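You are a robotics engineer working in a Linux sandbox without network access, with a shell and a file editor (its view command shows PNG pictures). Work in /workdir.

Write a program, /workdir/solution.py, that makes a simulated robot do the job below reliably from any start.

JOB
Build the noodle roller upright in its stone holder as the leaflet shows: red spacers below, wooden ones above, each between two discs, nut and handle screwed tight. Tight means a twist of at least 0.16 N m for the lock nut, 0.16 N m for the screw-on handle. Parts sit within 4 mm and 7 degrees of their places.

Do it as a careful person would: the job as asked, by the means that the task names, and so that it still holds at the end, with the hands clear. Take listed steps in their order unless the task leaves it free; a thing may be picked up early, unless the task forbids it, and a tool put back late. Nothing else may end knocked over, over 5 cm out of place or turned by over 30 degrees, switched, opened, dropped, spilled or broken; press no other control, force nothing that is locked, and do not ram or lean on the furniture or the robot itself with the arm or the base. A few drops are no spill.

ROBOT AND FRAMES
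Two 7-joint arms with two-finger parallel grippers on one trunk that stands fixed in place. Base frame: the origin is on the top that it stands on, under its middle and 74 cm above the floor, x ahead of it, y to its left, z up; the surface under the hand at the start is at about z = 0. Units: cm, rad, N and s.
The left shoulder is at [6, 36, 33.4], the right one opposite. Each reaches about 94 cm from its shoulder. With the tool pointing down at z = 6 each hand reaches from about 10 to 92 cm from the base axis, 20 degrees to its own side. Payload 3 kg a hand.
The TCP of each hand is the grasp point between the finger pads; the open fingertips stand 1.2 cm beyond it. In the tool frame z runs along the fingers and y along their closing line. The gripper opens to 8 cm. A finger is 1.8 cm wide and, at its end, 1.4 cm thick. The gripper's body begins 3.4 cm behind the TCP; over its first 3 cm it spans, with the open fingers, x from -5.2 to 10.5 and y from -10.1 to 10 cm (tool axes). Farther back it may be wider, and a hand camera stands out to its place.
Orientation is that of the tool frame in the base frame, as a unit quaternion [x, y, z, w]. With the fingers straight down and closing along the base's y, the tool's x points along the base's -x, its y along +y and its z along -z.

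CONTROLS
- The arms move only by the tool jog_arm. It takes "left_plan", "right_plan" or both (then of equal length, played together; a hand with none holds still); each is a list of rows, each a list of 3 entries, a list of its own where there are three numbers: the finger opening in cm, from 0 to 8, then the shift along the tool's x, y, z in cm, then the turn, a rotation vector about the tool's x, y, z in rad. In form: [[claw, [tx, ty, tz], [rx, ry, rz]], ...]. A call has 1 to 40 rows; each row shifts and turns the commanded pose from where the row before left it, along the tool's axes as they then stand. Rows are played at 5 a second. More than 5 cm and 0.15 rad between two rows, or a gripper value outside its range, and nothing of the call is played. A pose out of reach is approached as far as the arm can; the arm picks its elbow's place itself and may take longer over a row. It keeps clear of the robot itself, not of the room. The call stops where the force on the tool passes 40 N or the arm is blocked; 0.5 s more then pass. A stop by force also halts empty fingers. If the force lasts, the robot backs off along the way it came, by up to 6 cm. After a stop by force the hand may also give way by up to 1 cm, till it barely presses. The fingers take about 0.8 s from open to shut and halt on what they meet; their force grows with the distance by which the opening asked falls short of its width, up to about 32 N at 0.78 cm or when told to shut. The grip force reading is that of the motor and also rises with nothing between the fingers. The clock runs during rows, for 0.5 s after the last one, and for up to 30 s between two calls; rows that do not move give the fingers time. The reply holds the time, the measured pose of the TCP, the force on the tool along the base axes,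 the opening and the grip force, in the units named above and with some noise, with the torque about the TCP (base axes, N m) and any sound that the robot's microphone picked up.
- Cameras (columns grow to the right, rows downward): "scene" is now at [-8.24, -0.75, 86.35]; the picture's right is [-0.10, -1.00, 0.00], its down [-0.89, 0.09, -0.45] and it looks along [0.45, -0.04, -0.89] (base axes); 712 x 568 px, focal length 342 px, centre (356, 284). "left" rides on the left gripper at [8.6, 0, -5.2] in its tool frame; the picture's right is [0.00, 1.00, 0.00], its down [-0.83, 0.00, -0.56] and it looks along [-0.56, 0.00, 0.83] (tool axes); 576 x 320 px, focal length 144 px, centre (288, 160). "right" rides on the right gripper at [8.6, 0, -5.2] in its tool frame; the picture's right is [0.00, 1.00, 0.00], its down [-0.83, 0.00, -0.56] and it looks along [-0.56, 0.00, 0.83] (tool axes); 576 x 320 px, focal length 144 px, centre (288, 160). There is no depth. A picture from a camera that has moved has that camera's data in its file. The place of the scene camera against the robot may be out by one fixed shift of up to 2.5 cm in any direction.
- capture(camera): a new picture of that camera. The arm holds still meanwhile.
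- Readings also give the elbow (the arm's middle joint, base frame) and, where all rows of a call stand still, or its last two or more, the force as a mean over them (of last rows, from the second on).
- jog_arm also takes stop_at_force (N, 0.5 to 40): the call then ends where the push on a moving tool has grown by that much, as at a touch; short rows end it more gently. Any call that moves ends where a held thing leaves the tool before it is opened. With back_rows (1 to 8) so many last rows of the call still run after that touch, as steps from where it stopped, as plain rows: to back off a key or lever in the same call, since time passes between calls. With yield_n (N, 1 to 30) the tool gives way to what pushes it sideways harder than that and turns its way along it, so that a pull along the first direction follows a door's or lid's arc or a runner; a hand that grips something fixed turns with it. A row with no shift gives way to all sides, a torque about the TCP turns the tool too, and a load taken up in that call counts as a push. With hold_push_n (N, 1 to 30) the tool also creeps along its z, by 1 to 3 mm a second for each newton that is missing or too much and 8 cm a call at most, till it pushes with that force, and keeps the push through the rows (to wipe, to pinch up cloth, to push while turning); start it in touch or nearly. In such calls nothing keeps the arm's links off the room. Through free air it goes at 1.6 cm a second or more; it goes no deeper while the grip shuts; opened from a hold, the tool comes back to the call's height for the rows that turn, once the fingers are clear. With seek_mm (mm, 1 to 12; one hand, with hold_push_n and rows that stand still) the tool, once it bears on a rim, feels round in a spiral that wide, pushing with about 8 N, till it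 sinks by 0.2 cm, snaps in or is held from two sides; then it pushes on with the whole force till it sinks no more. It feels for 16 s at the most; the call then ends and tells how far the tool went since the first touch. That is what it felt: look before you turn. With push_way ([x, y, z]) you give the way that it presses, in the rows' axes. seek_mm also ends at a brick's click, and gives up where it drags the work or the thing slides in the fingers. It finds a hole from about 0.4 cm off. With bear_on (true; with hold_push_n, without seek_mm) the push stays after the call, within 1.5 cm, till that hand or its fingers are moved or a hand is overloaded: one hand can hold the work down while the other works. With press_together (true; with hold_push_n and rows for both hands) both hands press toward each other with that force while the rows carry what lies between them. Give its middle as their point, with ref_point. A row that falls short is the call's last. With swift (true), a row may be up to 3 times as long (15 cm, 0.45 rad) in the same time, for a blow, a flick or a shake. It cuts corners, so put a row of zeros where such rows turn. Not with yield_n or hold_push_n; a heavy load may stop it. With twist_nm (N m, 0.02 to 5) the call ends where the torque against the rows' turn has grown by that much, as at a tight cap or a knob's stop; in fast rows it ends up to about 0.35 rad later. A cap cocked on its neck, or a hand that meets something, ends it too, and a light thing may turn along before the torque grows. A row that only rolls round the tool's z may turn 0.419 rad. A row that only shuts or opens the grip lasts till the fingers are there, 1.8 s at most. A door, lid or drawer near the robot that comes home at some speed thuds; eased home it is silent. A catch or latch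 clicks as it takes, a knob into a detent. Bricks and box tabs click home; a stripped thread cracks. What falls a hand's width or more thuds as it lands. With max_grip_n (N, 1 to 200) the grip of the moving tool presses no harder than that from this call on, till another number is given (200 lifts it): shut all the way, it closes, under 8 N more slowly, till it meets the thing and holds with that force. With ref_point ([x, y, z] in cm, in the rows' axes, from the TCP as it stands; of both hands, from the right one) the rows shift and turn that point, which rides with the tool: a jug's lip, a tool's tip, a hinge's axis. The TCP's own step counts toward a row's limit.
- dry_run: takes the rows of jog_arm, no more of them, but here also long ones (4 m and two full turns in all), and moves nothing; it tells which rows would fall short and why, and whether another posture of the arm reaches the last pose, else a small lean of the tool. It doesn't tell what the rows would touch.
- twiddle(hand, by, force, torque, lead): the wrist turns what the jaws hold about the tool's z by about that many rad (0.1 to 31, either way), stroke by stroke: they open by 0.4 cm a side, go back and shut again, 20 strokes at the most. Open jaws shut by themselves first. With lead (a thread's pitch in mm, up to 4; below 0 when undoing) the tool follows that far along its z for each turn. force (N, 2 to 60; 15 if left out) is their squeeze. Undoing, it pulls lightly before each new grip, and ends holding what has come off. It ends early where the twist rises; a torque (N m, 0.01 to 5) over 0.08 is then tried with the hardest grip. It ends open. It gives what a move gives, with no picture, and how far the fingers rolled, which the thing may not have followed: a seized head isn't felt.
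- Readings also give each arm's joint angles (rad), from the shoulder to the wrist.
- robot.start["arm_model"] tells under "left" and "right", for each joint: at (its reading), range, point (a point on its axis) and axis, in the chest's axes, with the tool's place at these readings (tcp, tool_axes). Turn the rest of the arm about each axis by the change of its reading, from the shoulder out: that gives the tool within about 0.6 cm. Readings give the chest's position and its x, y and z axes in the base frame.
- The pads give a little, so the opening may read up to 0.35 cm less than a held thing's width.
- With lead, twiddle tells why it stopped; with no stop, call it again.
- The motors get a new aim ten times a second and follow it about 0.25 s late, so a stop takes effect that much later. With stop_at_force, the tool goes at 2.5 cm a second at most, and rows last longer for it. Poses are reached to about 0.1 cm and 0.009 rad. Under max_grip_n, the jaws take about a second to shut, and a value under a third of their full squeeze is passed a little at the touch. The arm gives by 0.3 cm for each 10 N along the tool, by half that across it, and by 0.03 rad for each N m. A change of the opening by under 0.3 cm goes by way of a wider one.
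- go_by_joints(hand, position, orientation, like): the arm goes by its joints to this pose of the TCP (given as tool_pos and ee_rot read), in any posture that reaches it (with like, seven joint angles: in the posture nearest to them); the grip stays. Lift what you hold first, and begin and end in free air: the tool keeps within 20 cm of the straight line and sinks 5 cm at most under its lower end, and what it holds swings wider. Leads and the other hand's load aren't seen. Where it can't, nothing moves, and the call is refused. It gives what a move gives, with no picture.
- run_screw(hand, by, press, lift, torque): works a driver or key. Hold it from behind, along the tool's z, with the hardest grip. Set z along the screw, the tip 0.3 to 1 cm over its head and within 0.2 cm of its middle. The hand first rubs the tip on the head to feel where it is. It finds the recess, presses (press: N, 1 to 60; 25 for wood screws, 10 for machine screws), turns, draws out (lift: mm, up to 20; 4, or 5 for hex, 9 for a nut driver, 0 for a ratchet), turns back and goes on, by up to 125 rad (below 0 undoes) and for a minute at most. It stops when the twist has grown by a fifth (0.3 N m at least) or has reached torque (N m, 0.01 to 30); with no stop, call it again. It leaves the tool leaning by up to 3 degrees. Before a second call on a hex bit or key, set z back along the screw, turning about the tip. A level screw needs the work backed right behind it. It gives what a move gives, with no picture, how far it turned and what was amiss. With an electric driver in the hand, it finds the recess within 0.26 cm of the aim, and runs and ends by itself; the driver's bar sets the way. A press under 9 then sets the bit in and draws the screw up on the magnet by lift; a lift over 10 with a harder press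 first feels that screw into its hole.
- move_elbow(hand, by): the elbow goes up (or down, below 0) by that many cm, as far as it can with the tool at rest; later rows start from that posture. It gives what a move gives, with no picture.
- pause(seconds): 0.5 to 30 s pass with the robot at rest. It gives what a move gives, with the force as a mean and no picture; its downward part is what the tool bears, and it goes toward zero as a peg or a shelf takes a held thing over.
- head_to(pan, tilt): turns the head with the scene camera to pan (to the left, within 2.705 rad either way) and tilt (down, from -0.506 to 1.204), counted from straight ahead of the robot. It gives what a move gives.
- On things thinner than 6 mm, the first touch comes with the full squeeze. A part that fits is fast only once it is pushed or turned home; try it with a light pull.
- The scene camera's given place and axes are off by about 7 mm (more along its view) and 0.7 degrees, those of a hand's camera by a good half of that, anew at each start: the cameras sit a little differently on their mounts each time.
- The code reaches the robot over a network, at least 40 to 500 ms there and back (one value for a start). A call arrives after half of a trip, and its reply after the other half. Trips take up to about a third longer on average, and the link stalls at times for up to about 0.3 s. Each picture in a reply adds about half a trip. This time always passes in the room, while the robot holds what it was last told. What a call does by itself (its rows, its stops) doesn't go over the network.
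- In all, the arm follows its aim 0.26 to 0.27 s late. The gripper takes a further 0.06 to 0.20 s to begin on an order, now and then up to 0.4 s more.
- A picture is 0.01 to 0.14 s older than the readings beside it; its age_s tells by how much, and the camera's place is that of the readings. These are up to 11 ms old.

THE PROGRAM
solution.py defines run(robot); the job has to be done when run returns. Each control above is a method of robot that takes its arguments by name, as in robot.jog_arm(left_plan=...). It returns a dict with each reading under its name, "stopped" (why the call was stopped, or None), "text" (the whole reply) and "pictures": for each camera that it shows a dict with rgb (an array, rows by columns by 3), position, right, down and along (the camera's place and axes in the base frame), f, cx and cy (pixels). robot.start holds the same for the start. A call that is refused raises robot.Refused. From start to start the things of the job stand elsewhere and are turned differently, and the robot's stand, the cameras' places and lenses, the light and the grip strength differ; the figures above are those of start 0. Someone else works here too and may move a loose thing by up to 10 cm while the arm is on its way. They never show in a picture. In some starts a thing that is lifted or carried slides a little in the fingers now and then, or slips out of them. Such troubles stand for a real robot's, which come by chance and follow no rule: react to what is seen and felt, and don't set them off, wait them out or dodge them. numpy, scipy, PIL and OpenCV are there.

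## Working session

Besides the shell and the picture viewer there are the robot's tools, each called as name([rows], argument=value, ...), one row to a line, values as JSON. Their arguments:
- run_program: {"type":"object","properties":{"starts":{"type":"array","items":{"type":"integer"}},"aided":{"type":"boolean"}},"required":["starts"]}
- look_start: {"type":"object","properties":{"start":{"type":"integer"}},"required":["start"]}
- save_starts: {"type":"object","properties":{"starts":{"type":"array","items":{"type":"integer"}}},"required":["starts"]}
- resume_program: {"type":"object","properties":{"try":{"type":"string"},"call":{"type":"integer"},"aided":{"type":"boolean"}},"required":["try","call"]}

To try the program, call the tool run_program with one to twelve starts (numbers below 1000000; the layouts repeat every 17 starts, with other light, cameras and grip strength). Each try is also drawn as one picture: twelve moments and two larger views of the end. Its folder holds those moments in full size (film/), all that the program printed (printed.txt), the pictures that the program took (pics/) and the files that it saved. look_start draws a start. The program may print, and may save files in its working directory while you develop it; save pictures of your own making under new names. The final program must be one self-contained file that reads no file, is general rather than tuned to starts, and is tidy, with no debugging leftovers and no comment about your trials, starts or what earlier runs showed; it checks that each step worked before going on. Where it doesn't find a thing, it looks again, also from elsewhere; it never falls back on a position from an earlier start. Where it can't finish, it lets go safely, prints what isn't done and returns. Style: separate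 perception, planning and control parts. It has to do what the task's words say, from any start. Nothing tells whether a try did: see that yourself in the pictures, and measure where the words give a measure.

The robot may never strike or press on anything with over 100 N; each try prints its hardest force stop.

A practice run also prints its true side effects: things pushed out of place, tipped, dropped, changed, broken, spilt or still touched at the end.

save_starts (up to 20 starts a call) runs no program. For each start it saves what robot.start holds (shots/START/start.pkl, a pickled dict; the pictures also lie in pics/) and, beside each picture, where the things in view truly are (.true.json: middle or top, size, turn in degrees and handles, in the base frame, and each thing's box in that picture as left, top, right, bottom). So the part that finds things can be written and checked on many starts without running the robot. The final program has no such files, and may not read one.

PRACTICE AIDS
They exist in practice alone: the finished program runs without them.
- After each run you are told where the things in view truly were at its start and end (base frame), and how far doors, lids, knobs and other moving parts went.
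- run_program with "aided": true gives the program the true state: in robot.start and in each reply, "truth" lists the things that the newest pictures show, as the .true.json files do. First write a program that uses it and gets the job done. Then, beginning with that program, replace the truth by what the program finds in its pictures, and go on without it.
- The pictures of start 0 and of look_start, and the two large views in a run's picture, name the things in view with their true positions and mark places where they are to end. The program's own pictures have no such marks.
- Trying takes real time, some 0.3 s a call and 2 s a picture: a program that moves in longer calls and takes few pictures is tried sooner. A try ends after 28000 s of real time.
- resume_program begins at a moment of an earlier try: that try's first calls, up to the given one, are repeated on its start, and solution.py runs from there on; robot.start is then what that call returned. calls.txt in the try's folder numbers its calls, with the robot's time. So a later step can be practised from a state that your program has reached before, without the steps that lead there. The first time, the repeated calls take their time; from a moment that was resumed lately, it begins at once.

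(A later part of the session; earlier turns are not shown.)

View /workdir/tmp/a.png

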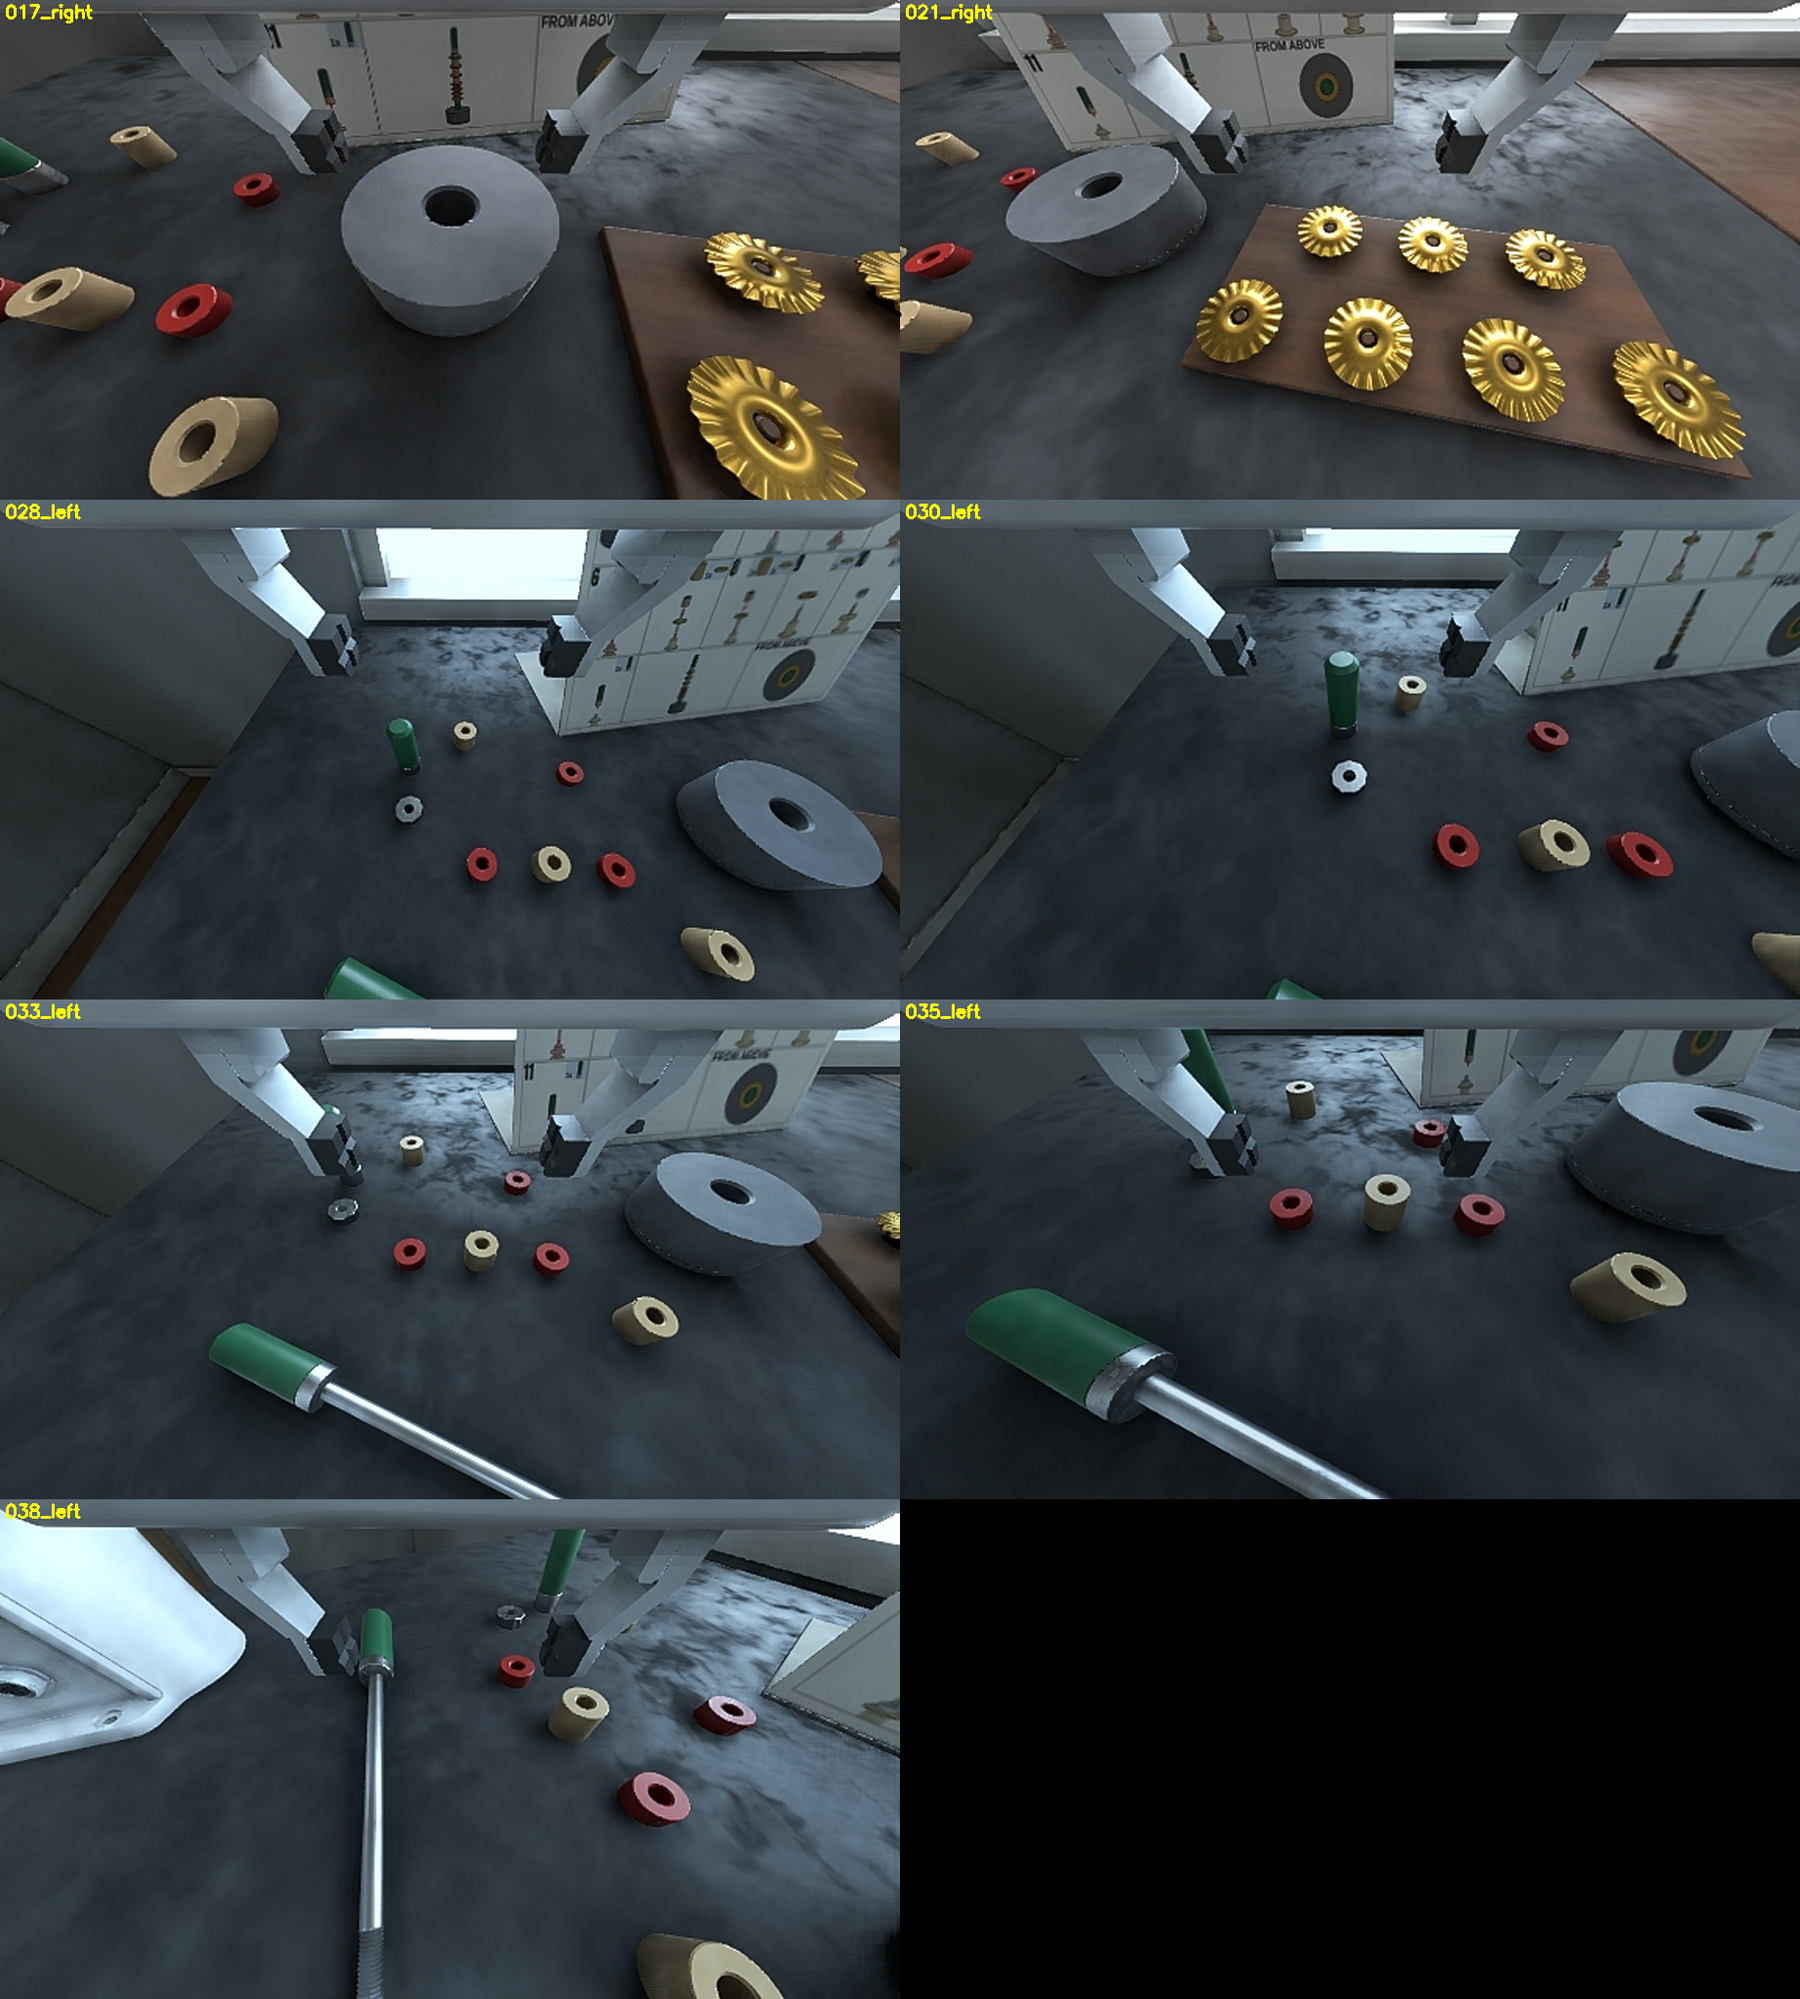

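View /workdir/tmp/leaf012.png

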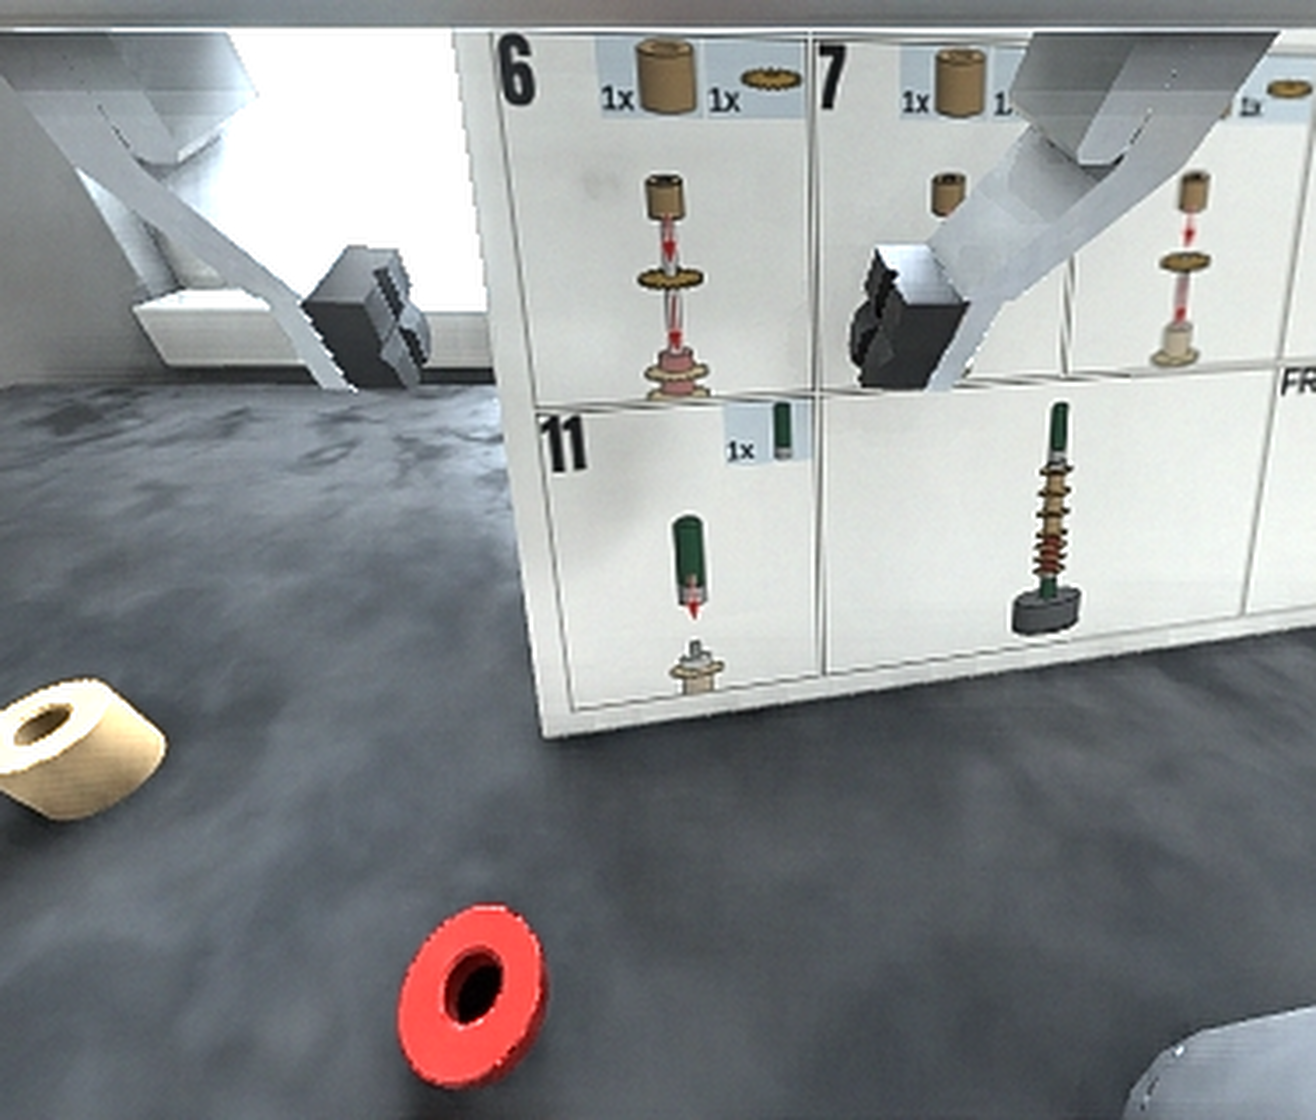

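```bash
cd /workdir; mkdir -p src; cat > src/kin0.py <<'E'
import numpy as np, pickle, cv2, time
from scipy.spatial.transform import Rotation as Rot
def rv(v): return Rot.from_rotvec(v).as_matrix()
def Rz(d): return Rot.from_euler('z',d,degrees=True).as_matrix()
def Ry(d): return Rot.from_euler('y',d,degrees=True).as_matrix()
def down(yaw=0,pitch=0): return Rz(yaw)@Ry(pitch)@np.diag([-1.,1,-1])
class Kin:
    def __init__(s,start,side):
        m=start['arm_model'][side]; c=np.array(start['chest position']); A=np.array(start['chest axes']).T
        s.q0=np.array(m['at']); s.lim=np.array(m['range'])
        s.pt=np.array(m['point'])@A.T+c; ax=np.array(m['axis'])@A.T; s.ax=ax/np.linalg.norm(ax,axis=1)[:,None]
        s.p0=A@np.array(m['tcp'])+c; s.R0=Rot.from_matrix(A@np.array(m['tool_axes']).T).as_matrix()
        s.K=np.array([[[0,-a[2],a[1]],[a[2],0,-a[0]],[-a[1],a[0],0]] for a in s.ax]); s.K2=s.K@s.K
    def fk(s,q):
        q=np.atleast_2d(q); n=len(q); R=np.tile(np.eye(3),(n,1,1)); t=np.zeros((n,3)); P=np.zeros((n,7,3)); A=np.zeros((n,7,3))
        for j in range(7):
            P[:,j]=R@s.pt[j]+t; A[:,j]=R@s.ax[j]
            d=(q[:,j]-s.q0[j])[:,None,None]
            R=R@(np.eye(3)+np.sin(d)*s.K[j]+(1-np.cos(d))*s.K2[j]); t=P[:,j]-R@s.pt[j]
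        return R@s.p0+t,R@s.R0,P,A
    def ik(s,p,R,q,it=60,mar=0.03):
        q=np.atleast_2d(q).copy()
        for i in range(it):
            pp,RR,P,A=s.fk(q)
            e=np.hstack([(p-pp)/30,Rot.from_matrix(R@RR.transpose(0,2,1)).as_rotvec()])
            J=np.concatenate([np.cross(A,pp[:,None]-P)/30,A],2).transpose(0,2,1)
            dq=(J.transpose(0,2,1)@np.linalg.solve(J@J.transpose(0,2,1)+1e-3*np.eye(6),e[...,None]))[...,0]
            dq*=np.minimum(1,0.5/np.abs(dq).max(1,keepdims=True).clip(1e-9))
            q=np.clip(q+dq,s.lim[:,0]+mar,s.lim[:,1]-mar)
        return q,np.linalg.norm(e,axis=1)<2e-3
class Arm:
    def __init__(s, robot, side, st):
        s.r=robot; s.side=side; s.st=st; s.claw=8.0; s.k=Kin(st['start0'],side)
    @property
    def p(s): return np.array(s.st['last'][s.side+'_tool_pos'],float)
    @property
    def q(s): return np.array(s.st['last'][s.side+'_joint angles'],float)
    @property
    def R(s): return Rot.from_quat(s.st['last'][s.side+'_ee_rot']).as_matrix()
    def rd(s,k): return s.st['last'][s.side+'_'+k]
    def rows(s,p,R,claw=None,step=4.5,ang=0.14):
        claw=s.claw if claw is None else claw
        p0,R0=s.p,s.R
        r=Rot.from_matrix(R0.T@R).as_rotvec()
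        n=int(max(1,np.ceil(np.linalg.norm(p-p0)/step),np.ceil(np.linalg.norm(r)/ang)))
        return [[claw,list(map(float,(R0@rv(r*i/n)).T@(p-p0)/n)),list(map(float,r/n))] for i in range(n)]
    def rep(s,w,r,p=None,R=None):
        s.st['last']=r
        extra=[l for l in r['text'].split('\n') if not l.startswith(('t:','left_','right_','chest','head','left joints','right joints'))]
        e='' if p is None else f"err {np.round(s.p-p,2)} {np.round(np.degrees(Rot.from_matrix(s.R@R.T).as_rotvec()),1)}"
        print(f"{r['t']} {s.side[0]} {w} p{s.p} {e} q{np.round(s.q,2).tolist()} F{s.rd('wrist_force')} T{s.rd('wrist_torque')} w{s.rd('grip_width')} g{s.rd('grasp_force')}",r['stopped'] or '',extra or '')
        return r
    def go(s,p,R=None,claw=None,step=4.5,ang=0.14,hold=1,**kw):
        p=np.array(p,float); R=s.R if R is None else R
        if claw is not None: s.claw=claw
        rows=s.rows(p,R,None,step,ang)+[[s.claw,[0,0,0],[0,0,0]]]*hold
        return s.rep('go',s.r.jog_arm(**{s.side+'_plan':rows},**kw),p,R)
    def grip(s,c,n=1,**kw):
        s.claw=c
        return s.rep('grip',s.r.jog_arm(**{s.side+'_plan':[[c,[0,0,0],[0,0,0]]]*n},**kw))
    def joints(s,p,R,like=None):
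        kw={} if like is None else {'like':list(map(float,like))}
        try: r=s.r.go_by_joints(hand=s.side,position=list(map(float,p)),orientation=list(map(float,Rot.from_matrix(R).as_quat())),**kw)
        except s.r.Refused as e:
            print('REFUSED',s.side,p,e); return None
        return s.rep('joints',r,np.array(p,float),R)
    def dry(s,p,R):
        r=s.r.dry_run(**{s.side+'_plan':s.rows(np.array(p,float),R,None,400,7)}); print('dry',p,r['text']); return r
def setup(robot):
    st={'last':robot.start,'start0':robot.start if 'arm_model' in robot.start else pickle.load(open('/workdir/shots/0/start.pkl','rb'))}
    return Arm(robot,'left',st),Arm(robot,'right',st)
def look(cam,tgt,up=(0,0,1)):
    a=np.array(tgt,float)-cam; a/=np.linalg.norm(a); r=np.cross(up,a); r/=np.linalg.norm(r); d=np.cross(a,r)
    C=np.array([[0,1,0],[-.8274,0,-.5617],[-.5617,0,.8274]]).T
    R=np.array([r,d,a]).T@C.T
    R=Rot.from_matrix(R).as_matrix()
    return np.array(cam)-R@np.array([8.6,0,-5.2]),R
E
cat > tmp/t1.py <<'E'
exec(open('/workdir/src/kin0.py').read())
st=pickle.load(open('/workdir/shots/0/start.pkl','rb'))
k=Kin(st,'right')
print(k.fk([-0.654, -1.278, 1.522, 3.033, 1.492, 1.286, -0.539])[0], '30.63 -27.6 11.99')
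print(k.fk([0.131, 0.494, 0.625, 2.131, -0.908, 0.579, 1.44])[0],'49.52  4.09 12.29')
p,R,P,A=k.fk(np.zeros(7)); print(np.round(P,2),np.round(A,2),p,np.round(R,2))
p,R,P,A=Kin(st,'left').fk(np.zeros(7)); print(np.round(P,2),np.round(A,2),p,np.round(R,2))
rng=np.random.default_rng(0)
for tgt in [(19.7,-37.8,3),(19.6,-46,3),(25,-36,3)]:
  for tilt in (0,20):
    yaw=np.degrees(np.arctan2(tgt[1]+36,tgt[0]-6))+180
    t=time.time()
    q,ok=k.ik(np.array(tgt),down(yaw,-tilt),rng.uniform(k.lim[:,0],k.lim[:,1],(200,7)))
    q=q[ok]; m=np.minimum(q-k.lim[:,0],k.lim[:,1]-q).min(1); o=np.argsort(-m)
    print(tgt,tilt,len(q),time.time()-t); print(np.round(np.c_[q[o[:5]],m[o[:5]],k.fk(q[o[:5]])[2][:,3]],2) if len(q) else '')
E
python3 tmp/t1.py
```

```text
[[ 30.62480932 -27.63492566  12.02658438]] 30.63 -27.6 11.99
[[49.53113558  4.13427849 12.28864142]] 49.52  4.09 12.29
[[[  6.   -36.01  33.4 ]
  [  6.   -36.01  33.4 ]
  [  6.   -36.01  65.  ]
  [ 14.25 -36.01  65.  ]
  [  6.   -36.01 103.39]
  [  6.   -36.01 103.39]
  [ -2.81 -36.01 114.09]]] [[[ 0.  0.  1.]
  [ 0.  1.  0.]
  [-0.  0.  1.]
  [ 0.  1.  0.]
  [-0. -0.  1.]
  [ 0.  1.  0.]
  [-0.  0.  1.]]] [[ -2.81024159 -36.00432794 124.09246302]] [[[ 1.  0. -0.]
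  [-0.  1.  0.]
  [ 0. -0.  1.]]]
[[[  6.    35.99  33.4 ]
  [  6.    35.99  33.4 ]
  [  6.    35.99  65.01]
  [ 14.25  35.99  65.  ]
  [  5.99  35.98 103.4 ]
  [  5.99  35.98 103.4 ]
  [ -2.81  36.   114.1 ]]] [[[ 0.  0. -1.]
  [ 0.  1.  0.]
  [ 0. -0. -1.]
  [ 0.  1.  0.]
  [ 0. -0. -1.]
  [ 0.  1.  0.]
  [ 0.  0. -1.]]] [[ -2.80671881  35.98706202 124.10272281]] [[[ 1.  0. -0.]
  [-0.  1. -0.]
  [ 0.  0.  1.]]]
(19.7, -37.8, 3) 0 10 0.04918622970581055
[[-4.700e-01  2.200e-01  8.000e-02  2.970e+00 -2.750e+00  5.000e-02
  -6.500e-01  7.000e-02  1.965e+01 -4.217e+01  6.242e+01]
 [ 2.900e-01  2.200e-01 -1.200e-01  2.980e+00  2.680e+00  6.000e-02
   7.600e-01  6.000e-02  2.051e+01 -3.267e+01  6.247e+01]
 [ 3.600e-01  2.200e-01 -1.500e-01  2.990e+00  2.630e+00  7.000e-02
   8.500e-01  5.000e-02  2.027e+01 -3.199e+01  6.250e+01]
 [ 3.600e-01  2.200e-01 -1.600e-01  2.990e+00  2.630e+00  7.000e-02
   8.500e-01  5.000e-02  2.025e+01 -3.195e+01  6.250e+01]
 [-6.300e-01  2.200e-01  1.600e-01  2.990e+00 -2.620e+00  7.000e-02
  -8.600e-01  5.000e-02  1.868e+01 -4.366e+01  6.251e+01]]
(19.7, -37.8, 3) 20 16 0.047646522521972656
[[ 2.450e+00 -5.500e-01 -2.390e+00  2.790e+00  2.310e+00 -4.200e-01
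   1.010e+00  1.600e-01  2.622e+01 -4.558e+01  5.719e+01]
 [-2.640e+00 -5.800e-01  2.320e+00  2.810e+00 -2.230e+00 -4.500e-01
  -1.100e+00  1.300e-01  2.814e+01 -3.073e+01  5.682e+01]
 [-2.600e+00 -6.000e-01  2.280e+00  2.820e+00 -2.170e+00 -4.700e-01
  -1.160e+00  1.100e-01  2.824e+01 -2.986e+01  5.651e+01]
 [-3.500e-01  4.800e-01  3.100e-01  2.710e+00  2.800e+00 -3.400e-01
   4.300e-01  6.000e-02  2.700e+01 -4.100e+01  5.791e+01]
 [-9.100e-01  6.600e-01  9.600e-01  2.850e+00  2.040e+00 -5.400e-01
   1.290e+00  4.000e-02  2.556e+01 -5.019e+01  5.537e+01]]
(19.6, -46, 3) 0 17 0.04818916320800781
[[-8.600e-01  2.500e-01 -2.000e-02  2.890e+00 -2.670e+00 -1.000e-02
  -7.100e-01  1.500e-01  1.621e+01 -4.795e+01  6.203e+01]
 [-3.600e-01  2.400e-01 -0.000e+00  2.900e+00  2.600e+00  0.000e+00
   8.100e-01  1.400e-01  2.058e+01 -4.151e+01  6.210e+01]
 [-3.500e-01  2.400e-01 -1.000e-02  2.900e+00  2.590e+00  0.000e+00
   8.400e-01  1.300e-01  2.061e+01 -4.133e+01  6.212e+01]
 [-1.100e+00  2.300e-01  1.100e-01  2.940e+00 -2.420e+00  4.000e-02
  -1.080e+00  1.000e-01  1.365e+01 -4.916e+01  6.230e+01]
 [-1.500e-01  2.300e-01 -1.100e-01  2.940e+00  2.410e+00  4.000e-02
   1.100e+00  9.000e-02  2.085e+01 -3.921e+01  6.231e+01]]
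(19.6, -46, 3) 20 12 0.04889273643493652
[[ 2.050e+00 -5.500e-01 -2.550e+00  2.660e+00  2.520e+00 -4.500e-01
   7.300e-01  1.300e-01  2.031e+01 -5.369e+01  5.683e+01]
 [-1.140e+00  5.600e-01  6.500e-01  2.670e+00  2.460e+00 -4.600e-01
   8.100e-01  1.100e-01  1.983e+01 -5.432e+01  5.664e+01]
 [-1.220e+00  5.900e-01  7.300e-01  2.690e+00  2.370e+00 -4.900e-01
   9.100e-01  9.000e-02  1.905e+01 -5.531e+01  5.629e+01]
 [ 1.810e+00 -6.500e-01 -2.280e+00  2.720e+00  2.220e+00 -5.500e-01
   1.060e+00  3.000e-02  1.755e+01 -5.722e+01  5.538e+01]
 [ 7.000e-02  6.500e-01 -8.600e-01  2.720e+00 -2.210e+00 -5.500e-01
  -1.070e+00  3.000e-02  2.973e+01 -4.064e+01  5.536e+01]]
(25, -36, 3) 0 16 0.04848051071166992
[[ 2.900e-01  2.500e-01  3.000e-02  2.890e+00  2.370e+00 -1.000e-02
   1.100e+00  1.500e-01  2.096e+01 -3.118e+01  6.202e+01]
 [ 3.600e-01  2.400e-01 -1.000e-02  2.900e+00  2.300e+00  0.000e+00
   1.190e+00  1.300e-01  2.057e+01 -3.055e+01  6.211e+01]
 [-3.700e-01  2.400e-01  1.000e-02  2.900e+00 -2.300e+00  0.000e+00
  -1.190e+00  1.300e-01  2.055e+01 -4.148e+01  6.212e+01]
 [-4.000e-01  2.400e-01  4.000e-02  2.910e+00 -2.280e+00  1.000e-02
  -1.230e+00  1.300e-01  2.037e+01 -4.176e+01  6.216e+01]
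 [-4.200e-01  2.400e-01  5.000e-02  2.910e+00 -2.260e+00  1.000e-02
  -1.250e+00  1.200e-01  2.029e+01 -4.189e+01  6.217e+01]]
(25, -36, 3) 20 47 0.05044102668762207
[[  1.12  -1.38  -1.94   2.96  -1.62   1.53  -2.24   0.08  -0.89 -67.78
   36.5 ]
 [  1.23  -1.1   -1.91   2.96  -1.5    1.25  -2.25   0.08   3.39 -66.31
   45.29]
 [ -2.04   1.42   1.2    2.96  -1.63   1.57  -2.24   0.08  -1.44 -67.76
   35.23]
 [  1.09  -1.44  -1.94   2.96  -1.64   1.59  -2.25   0.08  -1.75 -67.71
   34.5 ]
 [  1.25  -1.04  -1.91   2.96  -1.48   1.19  -2.25   0.08   4.32 -65.66
   46.99]]
```

```bash
cd /workdir; cat src/kin0.py > solution.py; cat >> solution.py <<'E'
def best(arm,p,R,n=200,near=0.05,f=None):
    k=arm.k; rng=np.random.default_rng(0)
    q,ok=k.ik(np.array(p,float),R,np.vstack([arm.q,rng.uniform(k.lim[:,0],k.lim[:,1],(n,7))]))
    q=q[ok]
    if f is not None: q=q[f(q)]
    if not len(q): print('no ik',p); return None
    m=np.minimum(q-k.lim[:,0],k.lim[:,1]-q).min(1).clip(0,0.4)-near*np.abs(q-arm.q).sum(1)
    return q[np.argmax(m)]
def run(robot):
    L,Rr=setup(robot)
    t0=time.time()
    def cap(c): robot.capture(camera=c)
    Rr.go([40,-25,34],down())
    L.go([45,27,34],down())
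    L.go([36,8,26],down(0))
    for cam in ([36,-14,28],[36,-8,26]):
        p,R=look(np.array(cam,float),[34,8,28]); q=best(Rr,p,R); print(np.round(q,2))
        Rr.joints(p,R,q); cap('right')
    p,R=look(np.array([36,-14,28.]),[34,8,28]); Rr.joints(p,R,best(Rr,p,R))
    L.go([36,8,26],down(-45)); cap('right')
    L.go([36,8,26],down(-90)); cap('right')
    L.go([36,8,26],down(0))
    L.go([36,8,26],down(90)); cap('right')
    L.grip(0,5); cap('right'); cap('left')
    L.grip(2.8,5); cap('right'); cap('left')
    L.grip(5.2,5); cap('left')
    L.grip(8,5)
    L.go([40,25,30],down(0))
    Rr.joints([40,-30,30],down(0),[0.23,-0.251,0.133,2.33,0.038,1.061,0.34])
    for tgt in [(22.9,-45.2,6),(24.3,-37.1,6),(19.7,-37.8,6),(25.7,-29,6)]:
        for yaw in (180,90,0):
            print('==',tgt,yaw)
            Rr.dry(tgt,down(yaw))
            q=best(Rr,tgt,down(yaw)); print(None if q is None else np.round(q,2))
            if q is not None:
                if Rr.joints(np.array(tgt)+[0,0,2],down(yaw),q):
                    Rr.go(np.array(tgt)-[0,0,1.5],down(yaw)); cap('scene')
                    Rr.go(np.array(tgt)+[0,0,6],down(yaw))
                    Rr.joints([40,-30,30],down(0),[0.23,-0.251,0.133,2.33,0.038,1.061,0.34])
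    print('real',time.time()-t0)
E
```

```text
(no output)
```

run_program(starts=[0])

```text
start 0: the program ran to its end; ended at 151 s after 77 calls; force stops 0; side effects: none; picture: runs/003_start0/film.png
truly, at the start (base frame, cm): roller spindle middle [20.4, 18.0, 1.0], turned 147.0 degrees; fluted disc middle [27.0, -20.9, 2.2], turned -100.0 degrees; short spacer middle [32.3, 6.1, 0.6], turned 79.0 degrees; fluted disc middle [25.7, -29.0, 2.2], turned -100.0 degrees; short spacer middle [32.7, 18.7, 0.6], turned -86.0 degrees; fluted disc middle [24.3, -37.1, 2.2], turned -100.0 degrees; short spacer middle [42.6, 7.5, 0.6], turned -32.0 degrees; fluted disc middle [22.9, -45.2, 2.2], turned -100.0 degrees; long spacer middle [32.7, 12.5, 1.3], turned 170.0 degrees; fluted disc middle [34.2, -26.3, 2.2], turned -100.0 degrees; long spacer middle [26.7, 0.9, 1.3], turned -89.0 degrees; fluted disc middle [32.8, -34.4, 2.2], turned -100.0 degrees; long spacer middle [47.7, 20.0, 1.3], turned -71.0 degrees; fluted disc middle [31.5, -42.5, 2.2], turned -100.0 degrees; lock nut middle [38.0, 26.3, 0.6], turned -79.0 degrees; screw-on handle middle [43.8, 26.9, 4.0], turned -82.0 degrees
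truly, at the end (base frame, cm): roller spindle middle [20.4, 18.0, 1.0], turned 147.0 degrees; fluted disc middle [27.0, -20.9, 2.2], turned -100.0 degrees; short spacer middle [32.3, 6.1, 0.6], turned 79.0 degrees; fluted disc middle [25.7, -29.0, 2.2], turned -100.0 degrees; short spacer middle [32.7, 18.7, 0.6], turned -86.0 degrees; fluted disc middle [24.3, -37.1, 2.2], turned -100.0 degrees; short spacer middle [42.6, 7.5, 0.6], turned -32.0 degrees; fluted disc middle [22.9, -45.2, 2.2], turned -100.0 degrees; long spacer middle [32.7, 12.5, 1.3], turned 170.0 degrees; fluted disc middle [34.2, -26.3, 2.2], turned -100.0 degrees; long spacer middle [26.7, 0.9, 1.3], turned -89.0 degrees; fluted disc middle [32.8, -34.4, 2.2], turned -100.0 degrees; long spacer middle [47.7, 20.0, 1.3], turned -71.0 degrees; fluted disc middle [31.5, -42.5, 2.2], turned -100.0 degrees; lock nut middle [38.0, 26.3, 0.6], turned -79.0 degrees; screw-on handle middle [43.8, 26.9, 4.0], turned -82.0 degrees
, 2.83, 2.52, -0.28, 1.15] F[0.0, -1.2, 0.3] T[0.01, 0.0, 0.04] w8.0 g0.0  
115.2 r go p[ 25.76 -28.9    4.64] err [0.06 0.1  0.14] [0. 0. 0.] q[0.12, 0.21, 0.55, 2.88, 2.16, -0.13, 1.63] F[0.0, -0.5, 0.3] T[-0.01, -0.01, -0.01] w8.0 g0.1  
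117.8 r go p[ 25.64 -28.92  12.03] err [-0.06  0.08  0.03] [-0.  -0.1  0. ] q[-1.31, 0.19, 1.82, 2.81, 2.67, -0.42, 0.95] F[-0.2, 0.0, 0.7] T[0.01, 0.01, 0.03] w8.0 g0.1  
122.2 r joints p[ 40.01 -30.02  29.99] err [ 0.01 -0.02 -0.01] [-0.2  0.   0. ] q[-0.17, -0.64, 0.34, 2.73, 0.23, 1.03, -0.01] F[0.2, 0.4, -0.1] T[0.02, 0.03, 0.02] w8.0 g0.1  
== (25.7, -29, 6) 90
dry (25.7, -29, 6) right hand would fall short: row 1 (row 1: the arm would meet the robot's body; short by 10.8 cm and 0.611 rad; another posture of the arm reaches the last pose)
[ 0.76  0.2  -0.65  2.82 -2.49 -0.2   1.05]
127.5 r joints p[ 25.68 -29.02   8.02] err [-0.02 -0.02  0.02] [ 0.2 -0.2  0. ] q[1.1, 0.16, -0.94, 2.81, -2.62, -0.26, 1.23] F[-0.2, -0.3, 0.2] T[-0.02, -0.02, 0.0] w8.0 g0.1  
129.1 r go p[ 25.73 -29.03   4.48] err [ 0.03 -0.03 -0.02] [-0.3  0.3  0. ] q[0.56, 0.23, -0.5, 2.85, -2.29, -0.14, 0.79] F[-0.1, 0.2, -0.6] T[0.04, -0.01, -0.06] w8.0 g0.1  
131.9 r go p[ 25.61 -29.05  12.  ] err [-0.09 -0.05  0.  ] [0.2 0.1 0.2] q[2.1, 0.11, -1.87, 2.79, -2.86, -0.4, 1.54] F[-0.3, 0.3, 0.1] T[0.01, 0.0, -0.01] w8.0 g0.2  
137.2 r joints p[ 40.   -30.    29.98] err [ 0.    0.   -0.02] [-0.1  0.  -0.1] q[-0.17, -0.64, 0.34, 2.73, 0.23, 1.03, -0.01] F[0.3, 0.4, 0.8] T[0.0, -0.02, 0.0] w8.0 g0.0  
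== (25.7, -29, 6) 0
dry (25.7, -29, 6) right hand would fall short: row 1 (row 1: the arm would meet the robot's body; short by 10.6 cm and 0.0 rad; another posture of the arm reaches the last pose)
[-0.05  0.2   0.61  2.81  2.53 -0.2  -1.99]
141.9 r joints p[ 25.67 -28.96   8.02] err [-0.03  0.04  0.02] [ 0.1  0.1 -0.1] q[-0.46, 0.17, 0.99, 2.81, 2.6, -0.28, -2.1] F[-0.1, -0.7, 0.0] T[-0.01, -0.01, 0.02] w8.0 g0.0  
143.4 r go p[ 25.71 -29.04   4.54] err [ 0.01 -0.04  0.04] [-0.1  0.   0.2] q[0.17, 0.22, 0.48, 2.87, 2.24, -0.13, -1.61] F[-1.6, 0.8, -0.1] T[0.01, -0.04, -0.01] w8.0 g0.0  
146.2 r go p[ 25.75 -28.91  11.93] err [ 0.05  0.09 -0.07] [ 0.  -0.1  0. ] q[-1.37, 0.11, 1.82, 2.79, 2.87, -0.39, -2.44] F[0.1, 0.0, -0.3] T[-0.04, 0.05, -0.04] w8.0 g0.1  
150.8 r joints p[ 39.99 -29.98  30.02] err [-0.01  0.02  0.02] [-0.1  0.2  0.2] q[-0.17, -0.64, 0.34, 2.73, 0.23, 1.04, -0.02] F[0.2, 0.3, 0.8] T[0.0, 0.0, 0.0] w8.0 g0.2  
real 136.40331983566284
```

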